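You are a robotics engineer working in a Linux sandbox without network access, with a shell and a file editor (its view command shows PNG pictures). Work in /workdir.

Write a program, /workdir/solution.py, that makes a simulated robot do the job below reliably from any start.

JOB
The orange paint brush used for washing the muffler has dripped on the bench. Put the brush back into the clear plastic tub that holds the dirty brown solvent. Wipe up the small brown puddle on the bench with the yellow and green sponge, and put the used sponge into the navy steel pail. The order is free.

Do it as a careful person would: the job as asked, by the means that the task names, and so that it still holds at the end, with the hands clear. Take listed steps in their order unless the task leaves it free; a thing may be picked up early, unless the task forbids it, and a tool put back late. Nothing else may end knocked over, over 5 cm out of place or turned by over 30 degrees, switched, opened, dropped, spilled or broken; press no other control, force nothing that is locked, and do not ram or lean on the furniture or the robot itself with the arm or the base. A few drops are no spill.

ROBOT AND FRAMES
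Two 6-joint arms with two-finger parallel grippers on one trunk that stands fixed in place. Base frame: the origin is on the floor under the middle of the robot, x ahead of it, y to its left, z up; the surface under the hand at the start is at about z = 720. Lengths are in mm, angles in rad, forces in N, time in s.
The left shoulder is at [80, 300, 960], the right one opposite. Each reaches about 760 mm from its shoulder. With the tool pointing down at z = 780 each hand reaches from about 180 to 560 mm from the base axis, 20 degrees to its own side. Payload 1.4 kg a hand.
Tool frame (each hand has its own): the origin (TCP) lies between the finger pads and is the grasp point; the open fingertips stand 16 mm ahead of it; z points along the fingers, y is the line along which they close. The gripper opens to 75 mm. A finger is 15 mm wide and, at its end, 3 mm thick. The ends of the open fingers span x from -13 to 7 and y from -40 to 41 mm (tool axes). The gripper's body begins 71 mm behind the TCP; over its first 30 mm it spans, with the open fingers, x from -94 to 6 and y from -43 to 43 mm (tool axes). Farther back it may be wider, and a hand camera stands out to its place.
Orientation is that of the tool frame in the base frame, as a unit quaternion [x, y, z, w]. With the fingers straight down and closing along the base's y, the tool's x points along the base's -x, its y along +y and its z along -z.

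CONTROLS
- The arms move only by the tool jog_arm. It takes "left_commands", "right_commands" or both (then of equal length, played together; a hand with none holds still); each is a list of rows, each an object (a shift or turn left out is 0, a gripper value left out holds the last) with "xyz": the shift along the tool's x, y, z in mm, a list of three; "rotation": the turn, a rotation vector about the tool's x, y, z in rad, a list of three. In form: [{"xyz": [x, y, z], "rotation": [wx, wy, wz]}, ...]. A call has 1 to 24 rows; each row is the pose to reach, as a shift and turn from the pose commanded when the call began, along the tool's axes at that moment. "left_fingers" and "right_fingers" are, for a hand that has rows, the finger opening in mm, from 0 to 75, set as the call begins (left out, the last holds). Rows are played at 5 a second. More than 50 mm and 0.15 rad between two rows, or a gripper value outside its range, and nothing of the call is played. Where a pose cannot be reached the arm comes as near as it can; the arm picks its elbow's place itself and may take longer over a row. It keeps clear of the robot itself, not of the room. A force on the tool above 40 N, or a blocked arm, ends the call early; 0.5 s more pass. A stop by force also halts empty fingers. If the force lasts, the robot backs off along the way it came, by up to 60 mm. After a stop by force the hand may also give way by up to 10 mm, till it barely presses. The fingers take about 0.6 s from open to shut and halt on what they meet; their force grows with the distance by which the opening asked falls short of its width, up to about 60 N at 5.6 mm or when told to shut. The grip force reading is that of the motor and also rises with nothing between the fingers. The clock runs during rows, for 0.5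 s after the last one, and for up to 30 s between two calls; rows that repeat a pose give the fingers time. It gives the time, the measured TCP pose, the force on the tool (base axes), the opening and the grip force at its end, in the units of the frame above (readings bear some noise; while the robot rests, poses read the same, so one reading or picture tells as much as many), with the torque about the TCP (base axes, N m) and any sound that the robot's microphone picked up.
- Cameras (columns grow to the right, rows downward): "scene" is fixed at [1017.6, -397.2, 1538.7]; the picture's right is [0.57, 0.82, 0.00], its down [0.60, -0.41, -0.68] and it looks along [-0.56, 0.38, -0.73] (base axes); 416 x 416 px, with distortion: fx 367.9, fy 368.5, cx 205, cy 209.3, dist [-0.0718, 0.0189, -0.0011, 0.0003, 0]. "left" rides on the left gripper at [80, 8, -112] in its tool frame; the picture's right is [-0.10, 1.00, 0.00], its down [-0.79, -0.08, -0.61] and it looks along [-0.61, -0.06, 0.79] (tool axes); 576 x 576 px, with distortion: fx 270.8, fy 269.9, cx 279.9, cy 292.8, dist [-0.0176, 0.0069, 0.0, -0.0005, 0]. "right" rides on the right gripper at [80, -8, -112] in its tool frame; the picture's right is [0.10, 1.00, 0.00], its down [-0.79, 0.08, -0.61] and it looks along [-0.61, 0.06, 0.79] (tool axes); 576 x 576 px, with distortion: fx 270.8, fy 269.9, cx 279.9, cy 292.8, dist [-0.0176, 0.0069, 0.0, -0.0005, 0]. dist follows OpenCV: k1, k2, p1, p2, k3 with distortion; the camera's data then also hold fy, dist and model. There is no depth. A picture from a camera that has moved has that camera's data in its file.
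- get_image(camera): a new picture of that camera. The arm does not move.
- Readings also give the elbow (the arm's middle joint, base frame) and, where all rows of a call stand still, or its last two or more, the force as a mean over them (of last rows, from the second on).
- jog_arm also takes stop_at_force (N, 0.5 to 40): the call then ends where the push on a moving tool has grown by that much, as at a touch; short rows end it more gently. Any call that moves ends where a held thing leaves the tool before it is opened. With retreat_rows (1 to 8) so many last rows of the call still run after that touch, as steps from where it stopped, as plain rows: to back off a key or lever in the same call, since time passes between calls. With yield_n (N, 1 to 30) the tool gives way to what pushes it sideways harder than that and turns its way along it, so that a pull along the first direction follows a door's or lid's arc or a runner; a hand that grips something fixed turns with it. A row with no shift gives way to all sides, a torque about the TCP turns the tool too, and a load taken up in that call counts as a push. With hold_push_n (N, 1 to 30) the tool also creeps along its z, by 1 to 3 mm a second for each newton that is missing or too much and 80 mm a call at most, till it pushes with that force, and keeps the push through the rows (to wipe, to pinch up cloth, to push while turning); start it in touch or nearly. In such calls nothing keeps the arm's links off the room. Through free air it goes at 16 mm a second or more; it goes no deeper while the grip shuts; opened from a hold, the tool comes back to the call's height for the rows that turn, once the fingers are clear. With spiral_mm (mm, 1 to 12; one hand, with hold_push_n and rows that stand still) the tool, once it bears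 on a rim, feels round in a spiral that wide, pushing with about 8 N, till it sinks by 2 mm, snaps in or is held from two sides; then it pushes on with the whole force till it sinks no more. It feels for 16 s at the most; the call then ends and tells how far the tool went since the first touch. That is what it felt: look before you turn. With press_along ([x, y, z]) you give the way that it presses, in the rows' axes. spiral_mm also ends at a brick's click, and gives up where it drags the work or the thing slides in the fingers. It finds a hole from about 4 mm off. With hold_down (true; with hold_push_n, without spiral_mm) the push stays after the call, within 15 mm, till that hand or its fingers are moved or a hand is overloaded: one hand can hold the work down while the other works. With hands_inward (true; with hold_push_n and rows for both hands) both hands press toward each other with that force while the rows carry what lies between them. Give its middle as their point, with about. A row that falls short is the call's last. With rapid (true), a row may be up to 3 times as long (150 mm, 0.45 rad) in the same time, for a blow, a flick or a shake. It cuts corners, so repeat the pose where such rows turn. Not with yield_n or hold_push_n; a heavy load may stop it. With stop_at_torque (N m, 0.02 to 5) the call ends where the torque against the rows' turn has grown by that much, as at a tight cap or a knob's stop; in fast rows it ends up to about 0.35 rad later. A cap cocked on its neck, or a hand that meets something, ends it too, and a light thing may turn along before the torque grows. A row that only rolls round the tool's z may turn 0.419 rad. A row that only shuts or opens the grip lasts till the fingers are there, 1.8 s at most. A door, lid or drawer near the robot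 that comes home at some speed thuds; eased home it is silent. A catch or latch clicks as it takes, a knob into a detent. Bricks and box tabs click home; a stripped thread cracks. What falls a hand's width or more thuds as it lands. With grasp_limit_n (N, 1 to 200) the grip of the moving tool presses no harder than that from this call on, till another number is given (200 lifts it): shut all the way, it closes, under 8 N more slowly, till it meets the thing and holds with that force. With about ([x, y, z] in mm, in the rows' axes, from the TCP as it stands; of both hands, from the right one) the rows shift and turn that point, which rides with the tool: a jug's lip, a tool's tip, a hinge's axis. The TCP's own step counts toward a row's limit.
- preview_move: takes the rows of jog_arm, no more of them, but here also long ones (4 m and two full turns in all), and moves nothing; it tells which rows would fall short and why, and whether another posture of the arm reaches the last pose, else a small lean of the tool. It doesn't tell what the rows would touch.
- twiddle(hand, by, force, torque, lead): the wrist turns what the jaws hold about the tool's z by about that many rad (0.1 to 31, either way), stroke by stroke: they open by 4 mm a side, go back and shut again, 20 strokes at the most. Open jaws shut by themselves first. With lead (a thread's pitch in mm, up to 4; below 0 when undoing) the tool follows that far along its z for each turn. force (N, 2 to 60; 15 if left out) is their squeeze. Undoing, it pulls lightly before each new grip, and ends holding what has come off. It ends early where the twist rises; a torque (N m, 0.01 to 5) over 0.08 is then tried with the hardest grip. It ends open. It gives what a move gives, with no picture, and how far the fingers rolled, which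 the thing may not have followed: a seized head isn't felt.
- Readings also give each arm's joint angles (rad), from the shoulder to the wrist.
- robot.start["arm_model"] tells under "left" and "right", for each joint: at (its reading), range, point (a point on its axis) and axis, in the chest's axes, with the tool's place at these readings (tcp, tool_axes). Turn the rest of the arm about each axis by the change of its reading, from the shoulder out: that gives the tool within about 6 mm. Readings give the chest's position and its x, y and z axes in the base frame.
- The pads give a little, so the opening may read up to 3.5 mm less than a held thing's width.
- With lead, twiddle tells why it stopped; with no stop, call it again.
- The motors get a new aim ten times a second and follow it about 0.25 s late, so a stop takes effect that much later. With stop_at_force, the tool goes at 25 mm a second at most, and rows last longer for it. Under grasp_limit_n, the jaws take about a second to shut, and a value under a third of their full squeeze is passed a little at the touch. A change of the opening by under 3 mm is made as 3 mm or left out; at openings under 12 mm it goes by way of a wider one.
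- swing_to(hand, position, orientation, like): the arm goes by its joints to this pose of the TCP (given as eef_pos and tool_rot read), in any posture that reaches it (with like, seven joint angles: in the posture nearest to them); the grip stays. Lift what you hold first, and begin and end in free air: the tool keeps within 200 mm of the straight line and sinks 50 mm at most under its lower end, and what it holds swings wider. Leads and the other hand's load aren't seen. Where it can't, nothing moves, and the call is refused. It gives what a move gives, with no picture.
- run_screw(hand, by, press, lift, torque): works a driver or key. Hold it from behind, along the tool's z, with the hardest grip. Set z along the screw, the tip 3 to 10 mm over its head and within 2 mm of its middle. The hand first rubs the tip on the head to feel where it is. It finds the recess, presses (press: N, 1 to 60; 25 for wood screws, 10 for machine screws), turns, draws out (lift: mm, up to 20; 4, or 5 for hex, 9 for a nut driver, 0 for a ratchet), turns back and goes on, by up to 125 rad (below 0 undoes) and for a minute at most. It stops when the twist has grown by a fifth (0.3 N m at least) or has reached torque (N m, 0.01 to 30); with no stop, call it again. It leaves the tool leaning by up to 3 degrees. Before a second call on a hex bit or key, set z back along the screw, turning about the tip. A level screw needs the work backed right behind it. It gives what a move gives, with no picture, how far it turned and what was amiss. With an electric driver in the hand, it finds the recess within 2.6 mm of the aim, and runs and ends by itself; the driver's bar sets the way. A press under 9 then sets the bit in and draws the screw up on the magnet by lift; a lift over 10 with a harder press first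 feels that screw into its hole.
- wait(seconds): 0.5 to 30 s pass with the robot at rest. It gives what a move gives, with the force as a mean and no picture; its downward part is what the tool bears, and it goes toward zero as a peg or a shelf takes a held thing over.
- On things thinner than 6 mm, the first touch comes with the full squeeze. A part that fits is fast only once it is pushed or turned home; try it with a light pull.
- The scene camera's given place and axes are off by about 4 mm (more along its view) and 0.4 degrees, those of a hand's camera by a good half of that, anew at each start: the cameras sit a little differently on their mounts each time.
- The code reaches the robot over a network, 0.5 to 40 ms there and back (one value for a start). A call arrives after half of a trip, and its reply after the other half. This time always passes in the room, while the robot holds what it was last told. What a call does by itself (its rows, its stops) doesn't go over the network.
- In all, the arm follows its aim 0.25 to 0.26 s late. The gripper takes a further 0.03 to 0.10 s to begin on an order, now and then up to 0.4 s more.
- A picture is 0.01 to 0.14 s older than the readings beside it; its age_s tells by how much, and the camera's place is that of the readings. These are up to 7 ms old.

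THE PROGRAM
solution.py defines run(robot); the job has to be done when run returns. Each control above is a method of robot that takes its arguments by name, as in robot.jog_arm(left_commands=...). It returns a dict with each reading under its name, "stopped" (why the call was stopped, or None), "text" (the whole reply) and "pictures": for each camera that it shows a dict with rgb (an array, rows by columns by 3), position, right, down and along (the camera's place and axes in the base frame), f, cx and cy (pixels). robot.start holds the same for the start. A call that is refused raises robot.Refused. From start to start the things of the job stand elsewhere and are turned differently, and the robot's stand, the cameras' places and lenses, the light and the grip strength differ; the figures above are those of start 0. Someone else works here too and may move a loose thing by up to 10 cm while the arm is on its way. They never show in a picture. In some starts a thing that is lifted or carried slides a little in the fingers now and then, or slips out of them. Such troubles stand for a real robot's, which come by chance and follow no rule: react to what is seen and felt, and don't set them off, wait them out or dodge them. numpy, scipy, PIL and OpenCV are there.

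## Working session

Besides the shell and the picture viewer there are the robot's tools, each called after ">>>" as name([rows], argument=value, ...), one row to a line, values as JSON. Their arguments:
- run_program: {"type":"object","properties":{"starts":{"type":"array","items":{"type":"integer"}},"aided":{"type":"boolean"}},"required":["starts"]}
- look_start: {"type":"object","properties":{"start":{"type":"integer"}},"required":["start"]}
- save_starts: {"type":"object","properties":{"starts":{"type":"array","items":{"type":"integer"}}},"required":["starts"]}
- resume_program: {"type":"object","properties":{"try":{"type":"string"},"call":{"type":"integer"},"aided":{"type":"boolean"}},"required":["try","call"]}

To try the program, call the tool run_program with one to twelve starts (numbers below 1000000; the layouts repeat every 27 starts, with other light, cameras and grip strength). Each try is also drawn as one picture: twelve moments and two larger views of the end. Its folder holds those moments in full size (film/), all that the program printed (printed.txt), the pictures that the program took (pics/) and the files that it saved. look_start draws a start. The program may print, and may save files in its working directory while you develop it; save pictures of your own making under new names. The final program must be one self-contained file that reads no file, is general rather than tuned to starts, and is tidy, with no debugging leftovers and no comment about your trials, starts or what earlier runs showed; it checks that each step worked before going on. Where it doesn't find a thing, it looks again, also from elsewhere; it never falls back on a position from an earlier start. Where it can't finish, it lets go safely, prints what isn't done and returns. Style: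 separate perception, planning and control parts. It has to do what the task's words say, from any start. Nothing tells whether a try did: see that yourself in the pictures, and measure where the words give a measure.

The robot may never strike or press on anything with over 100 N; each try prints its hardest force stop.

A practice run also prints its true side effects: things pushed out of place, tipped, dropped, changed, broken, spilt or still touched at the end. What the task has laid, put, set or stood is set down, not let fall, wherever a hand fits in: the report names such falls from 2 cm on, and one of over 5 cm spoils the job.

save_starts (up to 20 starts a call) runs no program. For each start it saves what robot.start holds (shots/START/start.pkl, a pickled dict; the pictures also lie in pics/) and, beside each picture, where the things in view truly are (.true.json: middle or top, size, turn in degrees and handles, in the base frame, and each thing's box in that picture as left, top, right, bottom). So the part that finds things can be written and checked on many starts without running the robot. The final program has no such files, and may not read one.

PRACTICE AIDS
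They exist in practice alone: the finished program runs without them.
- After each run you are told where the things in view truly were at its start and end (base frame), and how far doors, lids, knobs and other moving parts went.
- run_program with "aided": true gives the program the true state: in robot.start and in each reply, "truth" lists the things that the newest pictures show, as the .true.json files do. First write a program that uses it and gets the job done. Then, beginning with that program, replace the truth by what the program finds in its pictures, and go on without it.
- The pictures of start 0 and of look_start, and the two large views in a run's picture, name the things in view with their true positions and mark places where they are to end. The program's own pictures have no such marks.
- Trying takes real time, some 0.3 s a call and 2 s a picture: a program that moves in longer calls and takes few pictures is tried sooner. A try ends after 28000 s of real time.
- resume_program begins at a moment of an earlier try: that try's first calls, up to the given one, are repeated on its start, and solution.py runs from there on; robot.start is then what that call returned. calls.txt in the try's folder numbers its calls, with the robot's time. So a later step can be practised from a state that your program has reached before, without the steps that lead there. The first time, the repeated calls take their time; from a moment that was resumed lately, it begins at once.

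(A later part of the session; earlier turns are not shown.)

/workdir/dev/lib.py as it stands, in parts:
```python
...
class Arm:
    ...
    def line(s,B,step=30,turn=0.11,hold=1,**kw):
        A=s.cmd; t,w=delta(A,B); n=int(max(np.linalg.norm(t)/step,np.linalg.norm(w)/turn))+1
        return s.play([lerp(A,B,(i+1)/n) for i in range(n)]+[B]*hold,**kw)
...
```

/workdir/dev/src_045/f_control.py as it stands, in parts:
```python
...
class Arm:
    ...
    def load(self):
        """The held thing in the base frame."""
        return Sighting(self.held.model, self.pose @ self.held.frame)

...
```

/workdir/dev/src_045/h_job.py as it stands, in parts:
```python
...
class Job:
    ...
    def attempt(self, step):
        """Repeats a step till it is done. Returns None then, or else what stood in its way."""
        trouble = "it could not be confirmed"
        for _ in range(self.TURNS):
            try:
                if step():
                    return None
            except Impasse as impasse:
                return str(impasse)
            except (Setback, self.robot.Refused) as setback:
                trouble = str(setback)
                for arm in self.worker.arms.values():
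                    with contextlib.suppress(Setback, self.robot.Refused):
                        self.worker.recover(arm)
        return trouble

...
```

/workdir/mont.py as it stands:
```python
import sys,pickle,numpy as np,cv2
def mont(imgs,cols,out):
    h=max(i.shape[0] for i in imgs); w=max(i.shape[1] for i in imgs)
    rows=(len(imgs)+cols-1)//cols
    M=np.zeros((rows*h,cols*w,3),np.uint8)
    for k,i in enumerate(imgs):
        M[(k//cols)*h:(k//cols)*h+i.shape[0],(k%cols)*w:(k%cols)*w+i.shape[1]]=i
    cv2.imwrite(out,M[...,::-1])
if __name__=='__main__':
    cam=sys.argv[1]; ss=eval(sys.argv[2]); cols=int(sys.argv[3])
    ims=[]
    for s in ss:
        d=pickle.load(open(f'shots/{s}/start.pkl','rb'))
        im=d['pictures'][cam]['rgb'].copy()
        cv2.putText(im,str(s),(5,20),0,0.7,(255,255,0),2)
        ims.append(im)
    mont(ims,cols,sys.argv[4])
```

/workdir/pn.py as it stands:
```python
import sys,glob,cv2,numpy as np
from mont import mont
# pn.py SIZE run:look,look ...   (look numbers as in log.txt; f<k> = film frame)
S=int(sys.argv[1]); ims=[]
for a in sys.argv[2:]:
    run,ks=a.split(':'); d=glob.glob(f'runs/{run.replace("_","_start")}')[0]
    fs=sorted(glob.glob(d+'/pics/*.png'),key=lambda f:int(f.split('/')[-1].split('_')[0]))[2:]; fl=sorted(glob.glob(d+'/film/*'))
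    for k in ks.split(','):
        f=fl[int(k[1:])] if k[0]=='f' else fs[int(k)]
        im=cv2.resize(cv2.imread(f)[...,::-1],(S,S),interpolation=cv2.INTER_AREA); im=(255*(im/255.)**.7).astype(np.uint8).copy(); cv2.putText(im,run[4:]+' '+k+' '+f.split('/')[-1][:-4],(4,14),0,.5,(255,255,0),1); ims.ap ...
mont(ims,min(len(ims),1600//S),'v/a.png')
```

```bash
cd /workdir && cat src/g_skills.py
```

```text
# ======================================================================================
# Control: skills made of looks and motions
# ======================================================================================

GRIP_FORCE = {"brush": 30.0, "sponge": 10.0}
SQUEEZED = {"brush": 0.0, "sponge": 0.65}
TOUCHING, WIPING, DRAGGING = 4.0, 12.0, 24.0
SHEDDING = 20.0


class Worker:
    """The robot's skills. The soft arms press by aiming beyond what they touch."""

    def __init__(self, robot):
        start = robot.start
        self.calibration = Calibration(
            {hand: inverse(read_tool(start, hand)) @ View(hand, start["pictures"][hand]).given for hand in HANDS})
        self.arms = {hand: Arm(robot, hand, self.calibration) for hand in HANDS}
        self.scene = Scene()
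        self.lookout = Lookout(robot, self.calibration, self.arms, self.scene)

    def holder(self, name):
        return first(arm for arm in self.arms.values() if arm.held is not None and arm.held.model.name == name)

    def travel(self, arm, goal):
        """Goes to a pose in free air, with an eye on the pail where the way leads close by it."""
        other = self.arms[opposite(arm.hand)]
        route = plan_route(arm.shape, arm.joints, solve_joints(arm.hand, goal)[0],
                           self.scene.obstacles() + [Floor(), Cluster(other.balls)])
        if route is None:
            raise Setback("there is no free way")
        pail = self.scene.things.get("pail")
        for count, stage in enumerate(split_route(arm.shape, arm.joints, route, pail)):
            if count > 0:
                self.lookout.look("scene")
                if self.scene.things["pail"].apart(pail) > 20.0:
                    raise Setback("the pail has moved")
            arm.swing(stage)
        if np.linalg.norm(arm.miss(goal)) > 35.0:
            arm.command = read_tool(arm.reading, arm.hand)
            raise Setback(f"the {arm.hand} arm has fallen short")

    def rise(self, arm):
        above = hover(arm.shape, arm.aim, 45.0, self.scene.obstacles())
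        if above is not None:
            arm.slide(above)

    def park(self, hand):
        arm, goal = self.arms[hand], parking_pose(hand)
        if np.linalg.norm(arm.miss(goal)) > 30.0:
            self.travel(arm, goal)

    def use(self, hand):
        """The arm of that hand, once the other one is out of its way."""
        self.park(opposite(hand))
        return self.arms[hand]

    def view_from(self, hand, tool):
        self.travel(self.use(hand), tool)
        return self.lookout.look(hand)

    def views_of(self, hand, point, rolls=(0.0,)):
        """Pictures of a point, one for each roll of the hand for which there is room."""
        for roll in rolls:
            tool = overlook(self.arms[hand].shape, point, self.scene, roll)
            if tool is not None:
                yield self.view_from(hand, tool)

    def search(self, name):
        """Makes sure of where a thing is: looks from the fixed camera, over its likely places and all about."""
        things = self.scene.things

        def views():
            last = things.get(name)
            yield self.lookout.look("scene")
            for thing in filter(None, dict.fromkeys((things.get(name), last))):
                yield from self.views_of(nearer_hand(thing.place), thing.place, (0.0, 0.8, -0.8))
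            for hand in HANDS:
                for tool in survey_poses(hand):
                    yield self.view_from(hand, tool)

        if name not in self.scene.lost:
            return things[name]
        seen = []
        for view in views():
            seen = [view] + seen[:2] if view.camera in HANDS else seen
            if name in self.scene.lost and name in OPENING and len(seen) == 3:
                found = find_anyhow(name, seen)
                if found is not None:
                    self.scene.note(found)
            if name not in self.scene.lost:
                return things[name]
        raise Impasse(f"the {name} is nowhere to be seen")

    def close_in(self, name, plan):
        """Brings a hand over a thing in steps, till it is seen where the plan has it. Returns the arm and the move.

        Where the thing does not show, the hand steps back to look; if it has not moved, the hand was hiding it.
        Where there is no plan, the thing may have been seen wrongly, so it gets a closer look before the next turn.
        """
        move, thing, hidden = None, self.search(name), False
        for step in range(8):
            move = move or plan()
            if move is None:
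                list(self.views_of(nearer_hand(thing.place), thing.place, (0.5, -0.5)))
                raise Setback(f"there is no way to work on the {name}")
            arm = self.use(move.hand)
            held, low = arm.held, shifted(move.tool, UP * move.rise)
            if held is None:
                arm.open_to(move.opening)
            high, way = hover(arm.shape, low, 50.0, self.scene.obstacles()), difference(arm.aim, low)
            close = high is None or step > 0 and np.linalg.norm(way[:3]) < 110.0 and np.linalg.norm(way[3:]) < 0.4
            self.travel(arm, low if close else high)
            if not self.lookout.sights(name, move.hand) and close and not hidden:
                self.scene.lost.add(name)
                close, hidden = False, self.search(name).apart(thing) < 15.0
            seen = self.scene.things[name]
            changed = seen.model is not thing.model or seen.apart(thing) > 7.0 or arm.held is not held
            move, thing = None if changed else move.carried(thing.motion_to(seen)), seen
            if close and not changed:
                drift = pose(self.lookout.drift(arm.hand))
                seen.frame = drift @ seen.frame
                return arm, move.carried(drift)
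        raise Setback(f"the {name} does not stay in place")

    @staticmethod
    def grip(arm, thing):
        """Shuts the fingers on a thing; on the sponge only part of the way, or else it would fold and slide out."""
        with contextlib.suppress(Setback):
            arm.fingers(SQUEEZED[thing.model.name] * thing.size[1], GRIP_FORCE[thing.model.name])

    def take(self, name, plan):
        arm, grasp = self.close_in(name, plan)
        with arm.lowered(grasp.tool, TOUCHING if name == "brush" else 0.0):
            self.grip(arm, grasp.held)
            if arm.empty or arm.width > grasp.opening - 10.0:
                arm.open_to(grasp.opening)
                self.scene.lost.add(name)
                raise Setback(f"the fingers have missed the {name}")
            arm.held = held_as(self.scene.things.pop(name), arm.pose)
            self.scene.away.add(name)
        self.lookout.look(arm.hand)
        return arm

    def expect(self, thing):
        """Notes that a thing which was away should now lie about there on the bench."""
        model = thing.model
        self.scene.things[model.name] = Sighting(model, flat_pose(*thing.place[:2], yaw_of(thing.frame), model.rest))
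        self.scene.away.discard(model.name)
        self.scene.lost.add(model.name)

    def recover(self, arm):
        """Takes note if the held thing has left the fingers, and lifts a hand that has stopped close to the bench."""
        if arm.held is not None:
            load = arm.load
            self.grip(arm, load)
            if arm.empty:
                arm.open_to(OPENING[load.model.name])
                self.expect(load)
        if clearance(arm.shape.tips(arm.pose), [Floor()]) < 2 * SAG:
            self.rise(arm)

    @staticmethod
    def let_go(arm):
        """Opens the fingers. A sponge may cling to one of them, so they are shut just above it, which sheds it."""
        name, bottom = arm.held.model.name, arm.aim
        rise = BENCH + PAIL_FLOOR + arm.held.size[2] + 8.0 + SAG - apply(bottom, PAD)[2]
        for _ in range(3 if name == "sponge" else 0):
            arm.open_to(OPENING[name])
            arm.nudge(UP * max(rise, 0.0), step=10.0)
            arm.fingers(SHEDDING, GRIP_FORCE[name])
            if arm.width < SHEDDING + 5.0:
                break
            arm.slide(bottom)
        arm.open_to(OPENING[name])

    def lay(self, arm, tool):
        """Sets the held thing down on the bench."""
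        name, low = arm.held.model.name, shifted(tool, UP * STRAIGHT_DOWN)
        self.use(arm.hand)
        self.travel(arm, low)
        self.lookout.look(arm.hand)
        if not can_set_down(arm.shape, tool, self.scene.obstacles(), 4.0):
            raise Setback(f"the place for the {name} is no longer free")
        with arm.lowered(tool, TOUCHING):
            self.expect(arm.load)
            self.let_go(arm)
        self.rise(arm)
        self.lookout.look(arm.hand)

    def drag_sponge(self):
        arm, move = self.close_in("sponge", lambda: plan_drag(self.scene.things["sponge"], self.scene))
        sponge = self.scene.things["sponge"]
        with arm.lowered(move.tool, DRAGGING):
            self.expect(Sighting(sponge.model, shifted(sponge.frame, move.path[0][:3, 3] - move.tool[:3, 3])))
            arm.haul(move.path[0], 8.0)
            arm.ease(move.path[0])
        self.rise(arm)
        self.lookout.look(arm.hand)

    def wipe(self, arm, plan):
        """Rubs the held sponge to and fro along each stroke."""
        self.use(arm.hand)
        for stroke in plan.strokes:
            self.travel(arm, shifted(stroke.tool, UP * stroke.rise))
            self.lookout.look(arm.hand)
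            if not plan.is_free(stroke, self.scene):
                raise Setback("the way over the puddle is no longer free")
            with arm.lowered(stroke.tool, WIPING):
                origin = arm.aim
                for goal in (stroke.path[0], stroke.tool):
                    arm.haul(goal, 6.0, step=12.0)
                arm.slide(origin)

    def lean_brush(self, arm):
        """Leans the held brush in the tub."""
        _, move = self.close_in("tub", lambda: plan_tub(arm.hand, arm.held, self.scene))
        with arm.lowered(move.tool, TOUCHING / 2):
            self.scene.things["brush"] = arm.load
            arm.open_to(min(move.opening, arm.width + 20.0))

    def move_pail(self, goal):
        """Slides the pail to a place, and notes where it stood before the robot first touched it."""
        hand, pail = nearer_hand(goal), self.search("pail")

        def plan():
            if self.scene.things["pail"].apart(pail) > 25.0:
                raise Setback("the pail has moved")
            return plan_pail_move(hand, self.scene, goal)

        arm, move = self.close_in("pail", plan)
        if self.scene.pail_home is None:
            self.scene.pail_home = self.scene.things["pail"].place
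        way = move.path[0][:3, 3] - move.tool[:3, 3]
        with arm.lowered(move.tool):
            self.expect(Sighting(MODELS["pail"][0], pose(goal)))
            arm.haul(move.path[0], 5.0, step=8.0)
            arm.ease(shifted(move.path[0], -way * 14.0 / np.linalg.norm(way)))
        self.rise(arm)
        self.lookout.look(hand)

    def lower_sponge(self, arm):
        """Lowers the held sponge to the pail's floor, lets go and comes out by the same way."""
        _, move = self.close_in("pail", lambda: plan_lowering(arm.hand, arm.held, self.scene))
        gone = [arm.aim]
        try:
            for tool in move.path[:1] + move.path[1::2]:
                arm.follow(tool)
                if arm.miss(tool)[2] < -20.0:
                    raise Setback("the hand has met something on its way into the pail")
                gone.append(arm.aim)
            self.let_go(arm)
        finally:
            arm.slide(*[tool for tool in gone[::-1] if tool[2, 3] > arm.aim[2, 3]], step=10.0)
            self.rise(arm)
```

```bash
cd /workdir && cp solution.py dev/solution_046.py && python - <<'E'
p='src/h_job.py'
s=open(p).read()
old='''                trouble = str(setback)
                for arm'''
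new='''                trouble = str(setback)
                print(f"Setback: {trouble}.")
                for arm'''
assert old in s
open(p,'w').write(s.replace(old,new))
E
./build.sh a-h && diff dev/solution_046.py solution.py; python -m py_compile solution.py && python dev/unused.py solution.py; md5sum solution.py
```

```text
2056a2057
>                 print(f"Setback: {trouble}.")
unused arg edged colours
unused arg support frame
long [] lines 2240
601f27dce8241cf81a977b5a841db537  solution.py
```

>>> run_program(starts=[108015,108016,108017,108018,108019,108020,108021,108022,108025,108026,135000,135002])

```text
start 108015: the program ran to its end; ended at 373 s after 250 calls; force stops 0; side effects: none; picture: runs/047_start108015/film.png
truly, at the start (base frame, mm): orange paint brush middle [472.0, -306.0, 726.0], turned 148.0 degrees; clear plastic tub middle [475.0, 232.0, 749.0], turned 143.0 degrees; sponge middle [623.0, 127.0, 736.0]; navy steel pail middle [729.0, -107.0, 795.0], turned 29.0 degrees; chrome heat shield middle [775.0, 235.0, 728.0], turned -76.0 degrees
truly, at the end (base frame, mm): orange paint brush middle [463.0, 215.0, 760.0], turned 51.0 degrees; clear plastic tub middle [475.0, 232.0, 749.0], turned 143.0 degrees; sponge middle [692.0, -112.0, 740.0]; navy steel pail middle [720.0, -106.0, 795.0], turned 27.0 degrees

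start 108016: the program ran to its end; ended at 260 s after 193 calls; force stops 0; side effects: none; picture: runs/047_start108016/film.png
truly, at the start (base frame, mm): orange paint brush middle [305.0, -137.0, 726.0], turned -91.0 degrees; clear plastic tub middle [353.0, 209.0, 749.0], turned 116.0 degrees; sponge middle [546.0, 131.0, 736.0]; navy steel pail middle [544.0, -184.0, 795.0], turned -173.0 degrees; chrome heat shield middle [675.0, 235.0, 728.0], turned -76.0 degrees; exhaust paint lid middle [675.0, 105.0, 722.0], turned -90.0 degrees; steel parts tray middle [810.0, 245.0, 734.0], turned -88.0 degrees
truly, at the end (base frame, mm): orange paint brush middle [337.0, 201.0, 760.0], turned 25.0 degrees; clear plastic tub middle [353.0, 209.0, 749.0], turned 116.0 degrees; sponge middle [524.0, -190.0, 740.0]; navy steel pail middle [544.0, -184.0, 795.0], turned -173.0 degrees; chrome heat shield middle [675.0, 235.0, 728.0], turned -76.0 degrees
Setback: the brush has slipped out of the fingers.
Setback: the right arm stopped: stopped in row 2 (right hand): the held thing left the tool; the commanded pose is now the measured one.

start 108017: the program ran to its end; ended at 366 s after 241 calls; force stops 0; side effects: none; picture: runs/047_start108017/film.png
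truly, at the start (base frame, mm): orange paint brush middle [540.0, -145.0, 726.0], turned 82.0 degrees; clear plastic tub middle [386.0, 206.0, 749.0], turned 85.0 degrees; sponge middle [582.0, 138.0, 736.0]; navy steel pail middle [699.0, -118.0, 795.0], turned -101.0 degrees; chrome heat shield middle [725.0, 235.0, 728.0], turned -76.0 degrees; exhaust paint lid middle [725.0, 105.0, 722.0], turned -90.0 degrees
truly, at the end (base frame, mm): orange paint brush middle [364.0, 207.0, 761.0], turned -2.0 degrees; clear plastic tub middle [386.0, 206.0, 749.0], turned 85.0 degrees; sponge middle [672.0, -111.0, 740.0]; navy steel pail middle [696.0, -114.0, 795.0], turned -97.0 degrees

start 108018: the program ran to its end; ended at 253 s after 164 calls; force stops 0; side effects: none; picture: runs/047_start108018/film.png
truly, at the start (base frame, mm): orange paint brush middle [395.0, -214.0, 726.0], turned -47.0 degrees; clear plastic tub middle [400.0, 287.0, 749.0], turned 139.0 degrees; sponge middle [578.0, 111.0, 736.0]; navy steel pail middle [672.0, -157.0, 795.0], turned 90.0 degrees; chrome heat shield middle [675.0, 285.0, 728.0], turned -76.0 degrees; exhaust paint lid middle [675.0, 155.0, 722.0], turned -90.0 degrees; copper exhaust gasket middle [750.0, 100.0, 722.0], turned -90.0 degrees; steel parts tray middle [810.0, 295.0, 734.0], turned -88.0 degrees
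truly, at the end (base frame, mm): orange paint brush middle [387.0, 271.0, 760.0], turned 48.0 degrees; clear plastic tub middle [400.0, 287.0, 749.0], turned 139.0 degrees; sponge middle [647.0, -136.0, 740.0]; navy steel pail middle [668.0, -157.0, 795.0], turned 92.0 degrees; chrome heat shield middle [675.0, 285.0, 728.0], turned -76.0 degrees; exhaust paint lid middle [675.0, 155.0, 722.0], turned -90.0 degrees

start 108019: the program ran to its end; ended at 295 s after 204 calls; force stops 0; side effects: none; picture: runs/047_start108019/film.png
truly, at the start (base frame, mm): orange paint brush middle [392.0, -150.0, 726.0], turned 37.0 degrees; clear plastic tub middle [428.0, 193.0, 749.0], turned 84.0 degrees; sponge middle [627.0, 71.0, 736.0]; navy steel pail middle [653.0, -173.0, 795.0], turned 61.0 degrees; chrome heat shield middle [725.0, 235.0, 728.0], turned -76.0 degrees; exhaust paint lid middle [725.0, 105.0, 722.0], turned -90.0 degrees
truly, at the end (base frame, mm): orange paint brush middle [405.0, 196.0, 761.0], turned -5.0 degrees; clear plastic tub middle [428.0, 193.0, 749.0], turned 84.0 degrees; sponge middle [624.0, -165.0, 740.0]; navy steel pail middle [651.0, -170.0, 795.0], turned 69.0 degrees

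start 108020: the program ran to its end; ended at 284 s after 174 calls; force stops 0; side effects: none; picture: runs/047_start108020/film.png
truly, at the start (base frame, mm): orange paint brush middle [377.0, -312.0, 726.0], turned 104.0 degrees; clear plastic tub middle [396.0, 187.0, 749.0], turned -31.0 degrees; sponge middle [591.0, 80.0, 736.0]; navy steel pail middle [686.0, -225.0, 795.0], turned -124.0 degrees; chrome heat shield middle [725.0, 185.0, 728.0], turned -76.0 degrees; exhaust paint lid middle [725.0, 55.0, 722.0], turned -90.0 degrees
truly, at the end (base frame, mm): orange paint brush middle [385.0, 173.0, 760.0], turned 59.0 degrees; clear plastic tub middle [396.0, 187.0, 749.0], turned -31.0 degrees; sponge middle [673.0, -210.0, 740.0]; navy steel pail middle [689.0, -227.0, 795.0], turned -116.0 degrees

start 108021: the program ran to its end; ended at 351 s after 208 calls; force stops 0; side effects: none; picture: runs/047_start108021/film.png
truly, at the start (base frame, mm): orange paint brush middle [489.0, -264.0, 726.0], turned -137.0 degrees; clear plastic tub middle [514.0, 218.0, 749.0], turned 71.0 degrees; sponge middle [625.0, 4.0, 736.0]; navy steel pail middle [716.0, -202.0, 795.0], turned -129.0 degrees; chrome heat shield middle [725.0, 185.0, 728.0], turned -76.0 degrees; exhaust paint lid middle [725.0, 55.0, 722.0], turned -90.0 degrees
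truly, at the end (base frame, mm): orange paint brush middle [493.0, 226.0, 761.0], turned -19.0 degrees; clear plastic tub middle [514.0, 218.0, 749.0], turned 71.0 degrees; sponge middle [702.0, -181.0, 740.0]; navy steel pail middle [712.0, -201.0, 795.0], turned -137.0 degrees

start 108022: the program ran to its end; ended at 297 s after 182 calls; force stops 0; side effects: none; picture: runs/047_start108022/film.png
truly, at the start (base frame, mm): orange paint brush middle [373.0, -66.0, 726.0], turned -109.0 degrees; clear plastic tub middle [450.0, 243.0, 749.0], turned 166.0 degrees; sponge middle [618.0, 262.0, 736.0]; navy steel pail middle [674.0, -144.0, 795.0], turned -2.0 degrees; chrome heat shield middle [725.0, 285.0, 728.0], turned -76.0 degrees; exhaust paint lid middle [725.0, 155.0, 722.0], turned -90.0 degrees
truly, at the end (base frame, mm): orange paint brush middle [447.0, 220.0, 761.0], turned 76.0 degrees; clear plastic tub middle [450.0, 243.0, 749.0], turned 166.0 degrees; sponge middle [653.0, -125.0, 740.0]; navy steel pail middle [669.0, -148.0, 795.0], turned 4.0 degrees; chrome heat shield middle [725.0, 285.0, 728.0], turned -76.0 degrees

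start 108025: the program ran to its end; ended at 293 s after 210 calls; force stops 0; side effects: none; picture: runs/047_start108025/film.png
truly, at the start (base frame, mm): orange paint brush middle [401.0, -32.0, 726.0], turned -87.0 degrees; clear plastic tub middle [520.0, 303.0, 749.0], turned -31.0 degrees; sponge middle [621.0, 123.0, 736.0]; navy steel pail middle [631.0, -118.0, 795.0], turned -155.0 degrees; chrome heat shield middle [725.0, 285.0, 728.0], turned -76.0 degrees; exhaust paint lid middle [725.0, 155.0, 722.0], turned -90.0 degrees
truly, at the end (base frame, mm): orange paint brush middle [508.0, 281.0, 761.0], turned 57.0 degrees; clear plastic tub middle [520.0, 303.0, 749.0], turned -31.0 degrees; sponge middle [600.0, -120.0, 740.0]; navy steel pail middle [626.0, -122.0, 795.0], turned -152.0 degrees; chrome heat shield middle [725.0, 285.0, 728.0], turned -76.0 degrees
Setback: the left arm stopped: stopped in row 14 (left hand): the held thing left the tool; the commanded pose is now the measured one.

start 108026: the program ran to its end; ended at 316 s after 186 calls; force stops 0; side effects: none; picture: runs/047_start108026/film.png
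truly, at the start (base frame, mm): orange paint brush middle [378.0, -260.0, 726.0], turned 117.0 degrees; clear plastic tub middle [403.0, 261.0, 749.0], turned 67.0 degrees; sponge middle [611.0, 215.0, 736.0]; navy steel pail middle [705.0, -123.0, 795.0], turned -107.0 degrees; chrome heat shield middle [725.0, 235.0, 728.0], turned -76.0 degrees; exhaust paint lid middle [725.0, 105.0, 722.0], turned -90.0 degrees
truly, at the end (base frame, mm): orange paint brush middle [387.0, 268.0, 759.0], turned -22.0 degrees; clear plastic tub middle [403.0, 261.0, 749.0], turned 67.0 degrees; sponge middle [685.0, -102.0, 740.0]; navy steel pail middle [700.0, -123.0, 795.0], turned -109.0 degrees

start 135000: the program ran to its end; ended at 266 s after 173 calls; force stops 0; side effects: none; picture: runs/047_start135000/film.png
truly, at the start (base frame, mm): orange paint brush middle [449.0, -155.0, 726.0], turned -38.0 degrees; clear plastic tub middle [409.0, 238.0, 749.0], turned 17.0 degrees; sponge middle [616.0, 162.0, 736.0]; navy steel pail middle [696.0, -130.0, 795.0], turned -110.0 degrees; chrome heat shield middle [725.0, 285.0, 728.0], turned -76.0 degrees; exhaust paint lid middle [725.0, 155.0, 722.0], turned -90.0 degrees
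truly, at the end (base frame, mm): orange paint brush middle [407.0, 261.0, 761.0], turned -74.0 degrees; clear plastic tub middle [409.0, 238.0, 749.0], turned 17.0 degrees; sponge middle [677.0, -118.0, 740.0]; navy steel pail middle [695.0, -132.0, 795.0], turned -108.0 degrees; chrome heat shield middle [725.0, 285.0, 728.0], turned -76.0 degrees

start 135002: the program ran to its end; ended at 302 s after 208 calls; force stops 0; side effects: none; picture: runs/047_start135002/film.png
truly, at the start (base frame, mm): orange paint brush middle [411.0, -172.0, 726.0], turned -146.0 degrees; clear plastic tub middle [526.0, 257.0, 749.0], turned 26.0 degrees; sponge middle [654.0, -6.0, 736.0]; navy steel pail middle [627.0, -194.0, 795.0], turned -4.0 degrees; chrome heat shield middle [725.0, 235.0, 728.0], turned -76.0 degrees; exhaust paint lid middle [725.0, 105.0, 722.0], turned -90.0 degrees
truly, at the end (base frame, mm): orange paint brush middle [536.0, 237.0, 761.0], turned 116.0 degrees; clear plastic tub middle [526.0, 257.0, 749.0], turned 26.0 degrees; sponge middle [597.0, -186.0, 740.0]; navy steel pail middle [621.0, -194.0, 795.0], turned -1.0 degrees
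```

```bash
cd /workdir && cat dev/vend.py; python dev/vend.py 047; for d in runs/047_*; do echo "$d: $(cat $d/printed.txt | tr '\n' '|')"; done
```

```text
import sys,glob,json,cv2,numpy as np
sys.path.insert(0,'/workdir'); from mont import mont
ims=[]
for d in sorted(glob.glob(f'/workdir/runs/{sys.argv[1]}_*')):
    fl=sorted(glob.glob(d+'/film/*')); J=json.load(open(d+'/pics/000_scene.json')); row=[]
    J=J.get('camera_data',J)
    R=np.array([J['right'],J['down'],J['along']]); x,y=np.meshgrid(np.arange(260,860,2.3),np.arange(370,-300,-2.3),indexing='xy')
    P=(np.stack([x,y,np.full_like(x,720)],-1)-J['position'])@R.T
    uv=cv2.projectPoints(P.reshape(-1,3),np.zeros(3),np.zeros(3),np.array([[J['f'],0,J['cx']],[0,J.get('fy',J['f']),J['cy']],[0,0,1.]]),np.array(J.get('dist',[0]*5),float))[0].reshape(*x.shape,2).astype(np.float32)
    S=cv2.imread(d+'/pics/000_scene.png').shape
    for f in (fl[0],fl[-1]):
        im=cv2.imread(f)[...,::-1]; h,w=im.shape[:2]
        k=min(h/S[0],w/S[1]); im=cv2.remap(np.ascontiguousarray(im),(uv[...,0]*k+(w-S[1]*k)/2).astype(np.float32),(uv[...,1]*k+(h-S[0]*k)/2).astype(np.float32),cv2.INTER_CUBIC)
        im=(255*(im/255.)**.6).astype(np.uint8).copy(); cv2.putText(im,d.split('start')[-1]+' '+f.split('_')[-1][:-4],(3,13),0,.45,(255,255,0),1); ims.append(im)
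mont(ims,6,'/workdir/v/a.png')
runs/047_start108015: 
runs/047_start108016: Setback: the brush has slipped out of the fingers.|Setback: the right arm stopped: stopped in row 2 (right hand): the held thing left the tool; the commanded pose is now the measured one.|
runs/047_start108017: 
runs/047_start108018: 
runs/047_start108019: 
runs/047_start108020: 
runs/047_start108021: 
runs/047_start108022: 
runs/047_start108025: Setback: the left arm stopped: stopped in row 14 (left hand): the held thing left the tool; the commanded pose is now the measured one.|
runs/047_start108026: 
runs/047_start135000: 
runs/047_start135002: 
```

View /workdir/v/a.png

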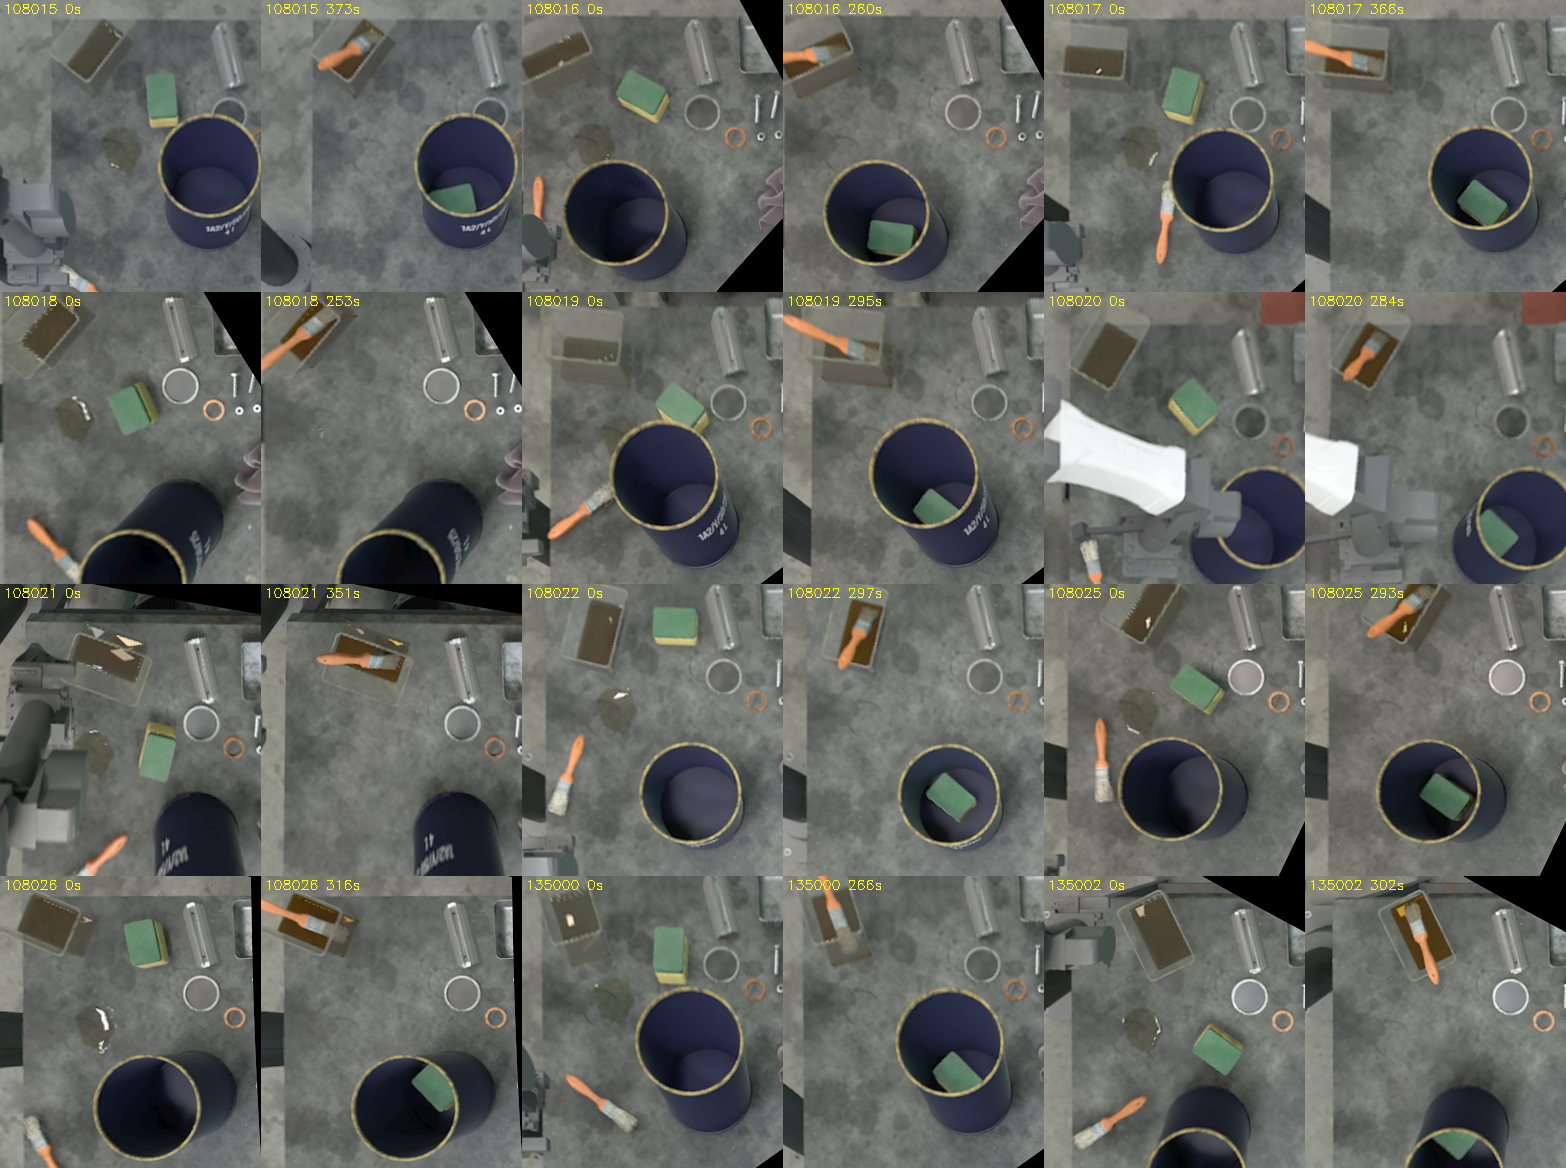

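```bash
cd /workdir && for s in 108018 108019 108020 108016 108025; do echo "== $s"; ls runs/047_start$s/pics/*.png | sed 's/.*\///; s/.png//' | sort -n | tail -n +3 | awk '{printf "%d:%s ", NR-1, $0} END {print ""}'; done; ls runs/047_start108018/film
```

```text
== 108018
0:000_scene 1:004_left 2:006_left 3:009_left 4:013_right 5:015_right 6:018_right 7:023_left 8:026_left 9:032_left 10:034_scene 11:036_scene 12:038_scene 13:040_scene 14:042_left 15:045_left 16:047_left 17:055_left 18:057_left 19:061_left 20:063_left 21:070_left 22:073_left 23:086_left 24:098_left 25:101_left 26:103_left 27:114_left 28:119_right 29:121_right 30:131_right 31:134_scene 32:136_scene 33:138_right 34:140_right 35:146_right 36:148_scene 37:150_scene 38:152_scene 39:155_right 40:157_right 41:172_right 42:175_scene 43:177_right 44:178_scene 45:180_right 46:181_scene 47:190_right 48:191_scene 49:193_scene 
== 108019
0:000_scene 1:004_left 2:006_left 3:009_left 4:013_right 5:015_right 6:018_right 7:021_scene 8:023_right 9:025_right 10:031_right 11:034_scene 12:036_scene 13:038_scene 14:040_scene 15:042_right 16:049_right 17:051_scene 18:056_left 19:058_left 20:064_left 21:067_left 22:069_left 23:077_left 24:080_left 25:083_scene 26:085_left 27:087_left 28:093_left 29:096_scene 30:098_scene 31:100_scene 32:102_left 33:114_scene 34:116_left 35:127_scene 36:129_scene 37:131_left 38:142_left 39:145_left 40:147_left 41:157_left 42:162_right 43:164_right 44:173_right 45:176_scene 46:178_scene 47:180_right 48:182_right 49:188_right 50:190_scene 51:192_scene 52:194_right 53:196_right 54:211_right 55:213_scene 56:215_right 57:216_scene 58:218_right 59:219_scene 60:227_right 61:228_scene 62:230_scene 
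== 108020
0:000_scene 1:003_left 2:006_left 3:008_left 4:012_right 5:015_right 6:017_right 7:021_right 8:023_right 9:030_right 10:034_right 11:042_right 12:047_left 13:049_left 14:055_left 15:059_left 16:061_left 17:069_left 18:072_left 19:075_left 20:078_left 21:084_left 22:086_left 23:100_left 24:111_left 25:113_left 26:115_left 27:126_left 28:131_right 29:133_right 30:142_right 31:146_scene 32:148_scene 33:150_right 34:152_right 35:158_right 36:160_scene 37:162_scene 38:164_scene 39:167_right 40:169_right 41:184_right 42:186_scene 43:188_right 44:189_scene 45:191_right 46:192_scene 47:200_right 48:201_scene 49:203_scene 
== 108016
0:000_scene 1:003_left 2:006_left 3:008_left 4:012_right 5:015_right 6:017_right 7:022_scene 8:024_scene 9:026_scene 10:028_left 11:030_left 12:036_left 13:041_scene 14:043_scene 15:045_scene 16:049_scene 17:051_scene 18:053_right 19:055_scene 20:059_scene 21:061_scene 22:063_left 23:065_left 24:067_left 25:070_left 26:076_left 27:078_scene 28:080_scene 29:082_scene 30:084_scene 31:086_scene 32:088_left 33:091_left 34:098_left 35:101_left 36:104_left 37:107_left 38:114_left 39:116_left 40:130_left 41:142_scene 42:144_scene 43:146_scene 44:148_left 45:150_scene 46:152_scene 47:154_left 48:156_scene 49:158_scene 50:160_left 51:170_left 52:174_scene 53:176_scene 54:178_scene 55:180_scene 56:182_scene 57:184_scene 58:186_right 59:188_right 60:193_right 61:196_scene 62:198_scene 63:201_right 64:203_right 65:217_right 
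== 108025
0:000_scene 1:004_left 2:006_left 3:009_left 4:013_right 5:015_right 6:018_right 7:023_scene 8:025_left 9:027_left 10:029_scene 11:031_left 12:033_left 13:039_left 14:042_scene 15:044_scene 16:046_scene 17:048_scene 18:051_left 19:052_scene 20:054_left 21:062_left 22:064_left 23:068_scene 24:070_left 25:072_left 26:079_left 27:081_scene 28:083_scene 29:085_scene 30:087_scene 31:089_left 32:106_left 33:108_scene 34:110_scene 35:112_left 36:114_scene 37:116_scene 38:118_left 39:131_scene 40:133_scene 41:135_scene 42:137_left 43:139_scene 44:141_scene 45:143_left 46:145_scene 47:147_scene 48:149_left 49:159_left 50:164_right 51:166_right 52:175_right 53:178_scene 54:180_scene 55:182_right 56:184_right 57:189_right 58:192_scene 59:194_scene 60:197_right 61:199_right 62:214_right 63:216_scene 64:218_right 65:220_right 66:221_scene 67:229_right 68:230_scene 69:232_scene 70:234_scene 
00_0s.png
01_23s.png
02_45s.png
03_55s.png
04_77s.png
05_100s.png
06_134s.png
07_169s.png
08_191s.png
09_220s.png
10_236s.png
11_253s.png
```

```bash
cd /workdir && python pn.py 400 047_108018:2,22,25,26 047_108019:2,3,39,40 047_108020:2,3,25,26
```

```text
(no output)
```

View /workdir/v/a.png

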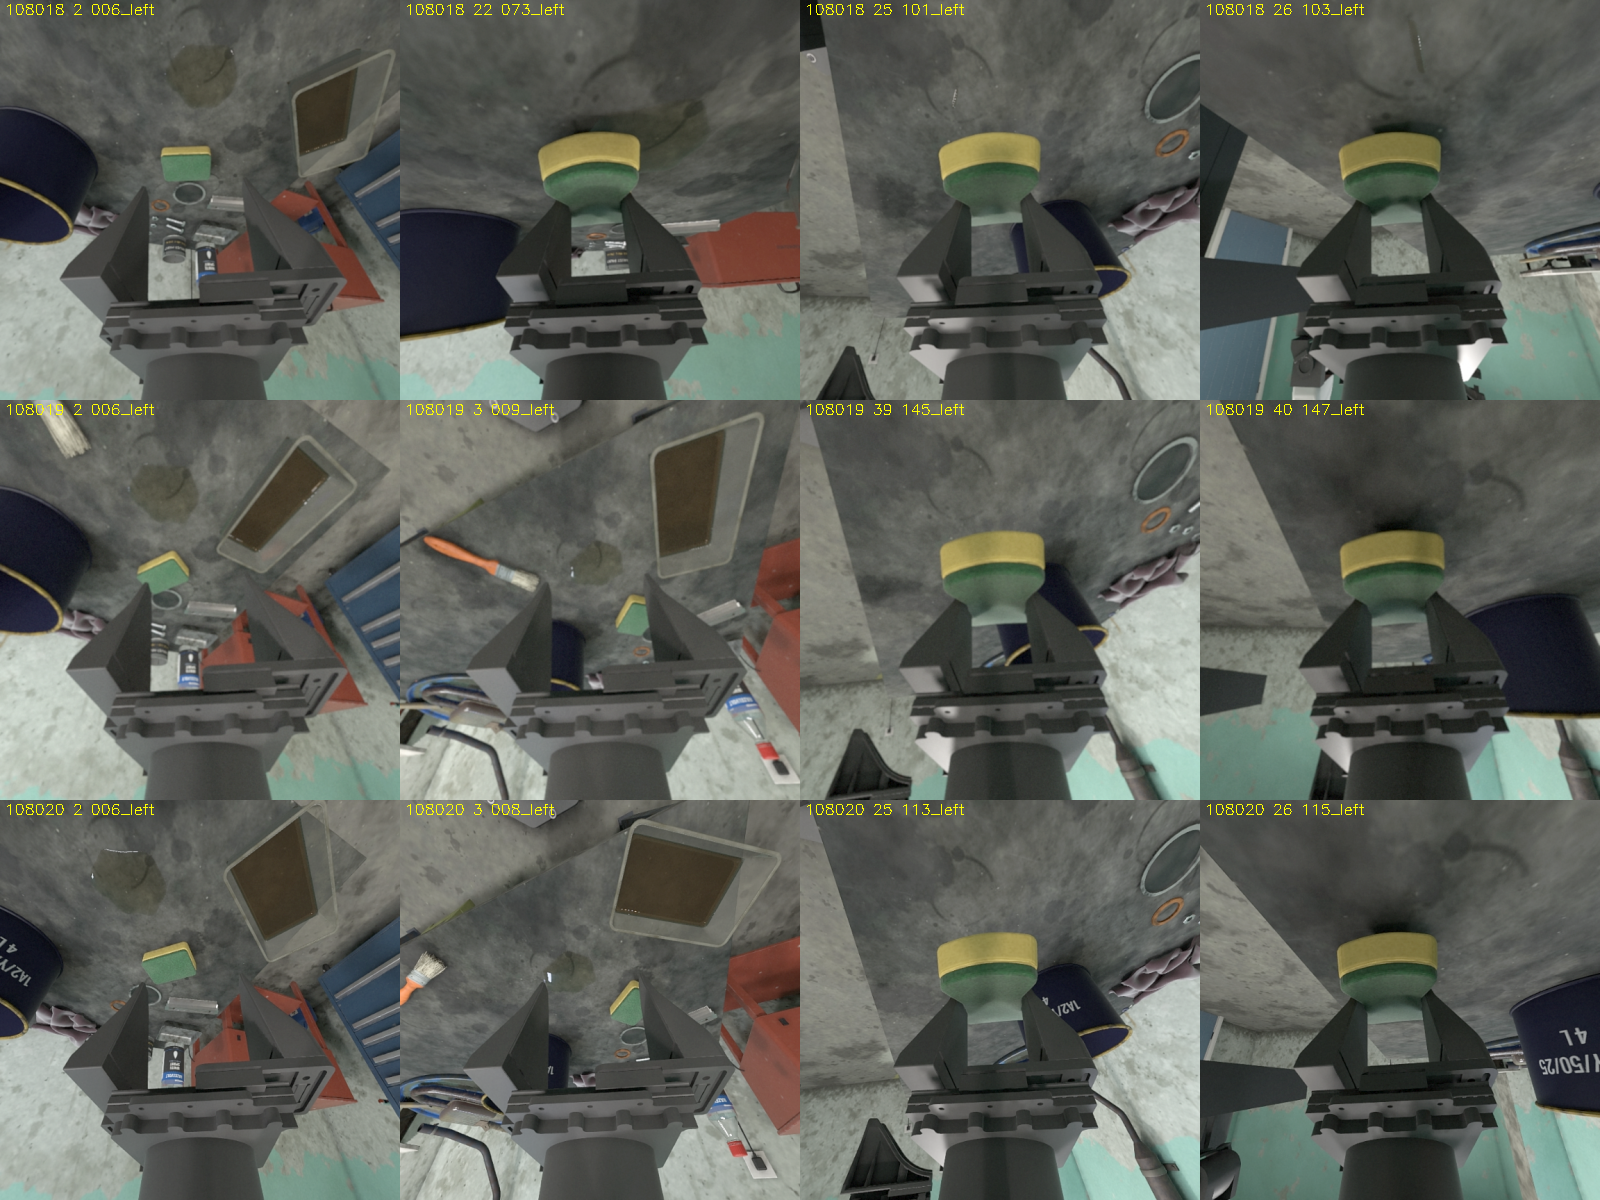

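```bash
cd /workdir && python - <<'E'
import cv2,json,numpy as np
from mont import mont
d='runs/047_start108018/pics/'
ims=[]
for f in ('006_left','073_left','086_left','098_left','101_left','103_left'):
    J=json.load(open(d+f+'.json')); J=J.get('camera_data',J)
    R=np.array([J['right'],J['down'],J['along']]); x,y=np.meshgrid(np.arange(340,520,.36),np.arange(170,-10,-.36),indexing='xy')
    P=(np.stack([x,y,np.full_like(x,720)],-1)-J['position'])@R.T
    uv=cv2.projectPoints(P.reshape(-1,3),np.zeros(3),np.zeros(3),np.array([[J['f'],0,J['cx']],[0,J.get('fy',J['f']),J['cy']],[0,0,1.]]),np.array(J.get('dist',[0]*5),float))[0].reshape(*x.shape,2).astype(np.float32)
    im=cv2.remap(cv2.imread(d+f+'.png')[...,::-1].copy(),uv[...,0],uv[...,1],cv2.INTER_CUBIC)
    im=np.clip(255*(im/255.)**.7*1.3,0,255).astype(np.uint8).copy(); cv2.putText(im,f,(4,14),0,.5,(255,255,0),1); cv2.line(im,(10,490),(10+int(20/.36),490),(255,255,0),2); ims.append(im[:500,:500])
mont(ims,3,'v/a.png')
E
grep -n "def find_puddle" -B40 -A110 src/c_things.py | sed -n '1,200p'
```

```text
358-    return best_fit(name, views, starts, ANYHOW)
359-
360-
361-def brush_in_tub(brush, tub):
362-    """Whether the brush's middle lies within the tub and one of its ends reaches far down into it."""
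363-    handle, middle, bristles = apply(inverse(tub.frame) @ brush.frame, [(-75.0, 0, 0), (0, 0, 0), (75.0, 0, 0)])
364-    low = min(handle, bristles, key=lambda end: end[2])
365-    return bool(np.all(np.abs([middle[:2], low[:2]]) < TUB_SIZE[:2] / 2) and low[2] < 40.0)
366-
367-
368-def sponge_in_pail(view, pail):
369-    """Whether the sponge's colours show on the pail's floor."""
370-    sheet = Sheet.around(pail.place, PAIL_RADIUS, 3.0)
371-    top = BENCH + SPONGE_SIZE[2]
372-    points = sheet.points(top)
373-    mouth = points + (view.position - points) * (BENCH + PAIL_HEIGHT - top) / (view.position[2] - top)
374-    shows = view.sees(points) & (view.sample(painted(view, MODELS["sponge"][0])[0], points) > 0)
375-    for level in (points, mouth):
376-        shows &= np.linalg.norm(level[..., :2] - pail.place[:2], axis=-1) < PAIL_RADIUS - 10.0
377-    return np.sum(shows) * sheet.cell ** 2 > 800.0
378-
379-
380-def brown_stain(views, sheet, things):
381-    """How much browner than the bench each cell of the sheet is in most views, and in how many it shows."""
382-    points, layers = sheet.points(BENCH), []
383-    for view in views:
384-        covered = cv2.dilate(painted(view, MODELS["sponge"][0])[0] * 255, np.ones((7, 7), np.uint8))
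385-        for thing in things:
386-            cv2.fillConvexPoly(covered, cv2.convexHull(view.project(thing.corners).astype(np.int32)), 255)
387-        colours = colours_of(view)
388-        usable = (view.sees(points) & (view.footprint(points) < 4.5) & (view.sample(colours.light, points) < 0.45)
389-                  & (view.sample(cv2.dilate(covered, np.ones((7, 7), np.uint8)), points) == 0))
390-        brown = -view.sample(colours.blue, points) * (np.abs(view.sample(colours.red, points) - 0.03) < 0.14)
391-        layers.append(np.where(usable, masked_blur(brown, usable, 2.0 / sheet.cell), np.nan))
392-    layers = np.sort(layers, axis=0)
393-    counts = np.sum(~np.isnan(layers), axis=0)
394-    middle = np.take_along_axis(layers, np.maximum([(counts - 1) // 2, counts // 2], 0), axis=0)
395-    return np.nan_to_num(middle.mean(axis=0)), counts
396-
397-
398:def find_puddle(views, things, bench):
399-    """Points all over the largest brown patch on the bench, or None."""
400-    sheet = Sheet(cell=2.0)
401-    brown, counts = brown_stain(views, sheet, things)
402-    on_bench = bench.margin(sheet.points(BENCH).reshape(-1, 3)).reshape(brown.shape) > -5.0
403-    mask = cv2.morphologyEx(((brown > STAINED) & (counts >= 2) & on_bench).astype(np.uint8),
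404-                            cv2.MORPH_OPEN, np.ones((4, 4), np.uint8))
405-    count, labels = cv2.connectedComponents(filled(mask, 5))
406-    patches = [sheet.to_bench(np.argwhere(labels == label)[:, ::-1]) for label in range(1, count)]
407-    patches = [patch for patch in patches
408-               if len(patch) * sheet.cell ** 2 > 1200.0 and np.ptp(patch, axis=0).max() < 220.0]
409-    return max(patches, key=len, default=None)
410-
411-
412-def puddle_remains(views, things, puddle):
413-    """Points all over what is left of the puddle, or None if too little of its place is in view."""
414-    sheet = Sheet.around(puddle.mean(axis=0), 120.0, 2.0)
415-    brown, counts = brown_stain(views, sheet, things)
416-    place = np.zeros(brown.shape, np.uint8)
417-    place[tuple(np.clip(np.round(sheet.to_cells(puddle)).astype(int), 0, len(brown) - 1).T[::-1])] = 1
418-    if np.mean(counts[place > 0] > 0) < 0.8:
419-        return None
420-    stained = (brown > STAINED) & (counts > 0) & (cv2.dilate(place, np.ones((21, 21), np.uint8)) > 0)
421-    stained = cv2.morphologyEx(stained.astype(np.uint8), cv2.MORPH_OPEN, np.ones((4, 4), np.uint8))
422-    return sheet.to_bench(np.argwhere(stained)[:, ::-1])
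423-
424-
425-class BenchOutline:
426-    """The part of the bench top that the pictures prove: the hull of the marks that lie in its plane."""
427-
428-    def __init__(self, calibration):
429-        marks = [np.array([[420.0, 0.0], [440.0, 20.0], [440.0, -20.0]])]
430-        for a, b, rays_a, rays_b in calibration.pairs:
431-            first, second = calibration.views[a], calibration.views[b]
432-            here, there = first.land(rays_a, BENCH)[:, :2], second.land(rays_b, BENCH)[:, :2]
433-            marks.append(here[np.linalg.norm(here - there, axis=1) < 2.5])
434-        self.sides = ConvexHull(np.vstack(marks)).equations
435-
436-    def margin(self, points):
437-        """How far points lie inside the outline."""
438-        return -np.max(points[:, :2] @ self.sides[:, :2].T + self.sides[:, 2], axis=1)
439-
440-
```

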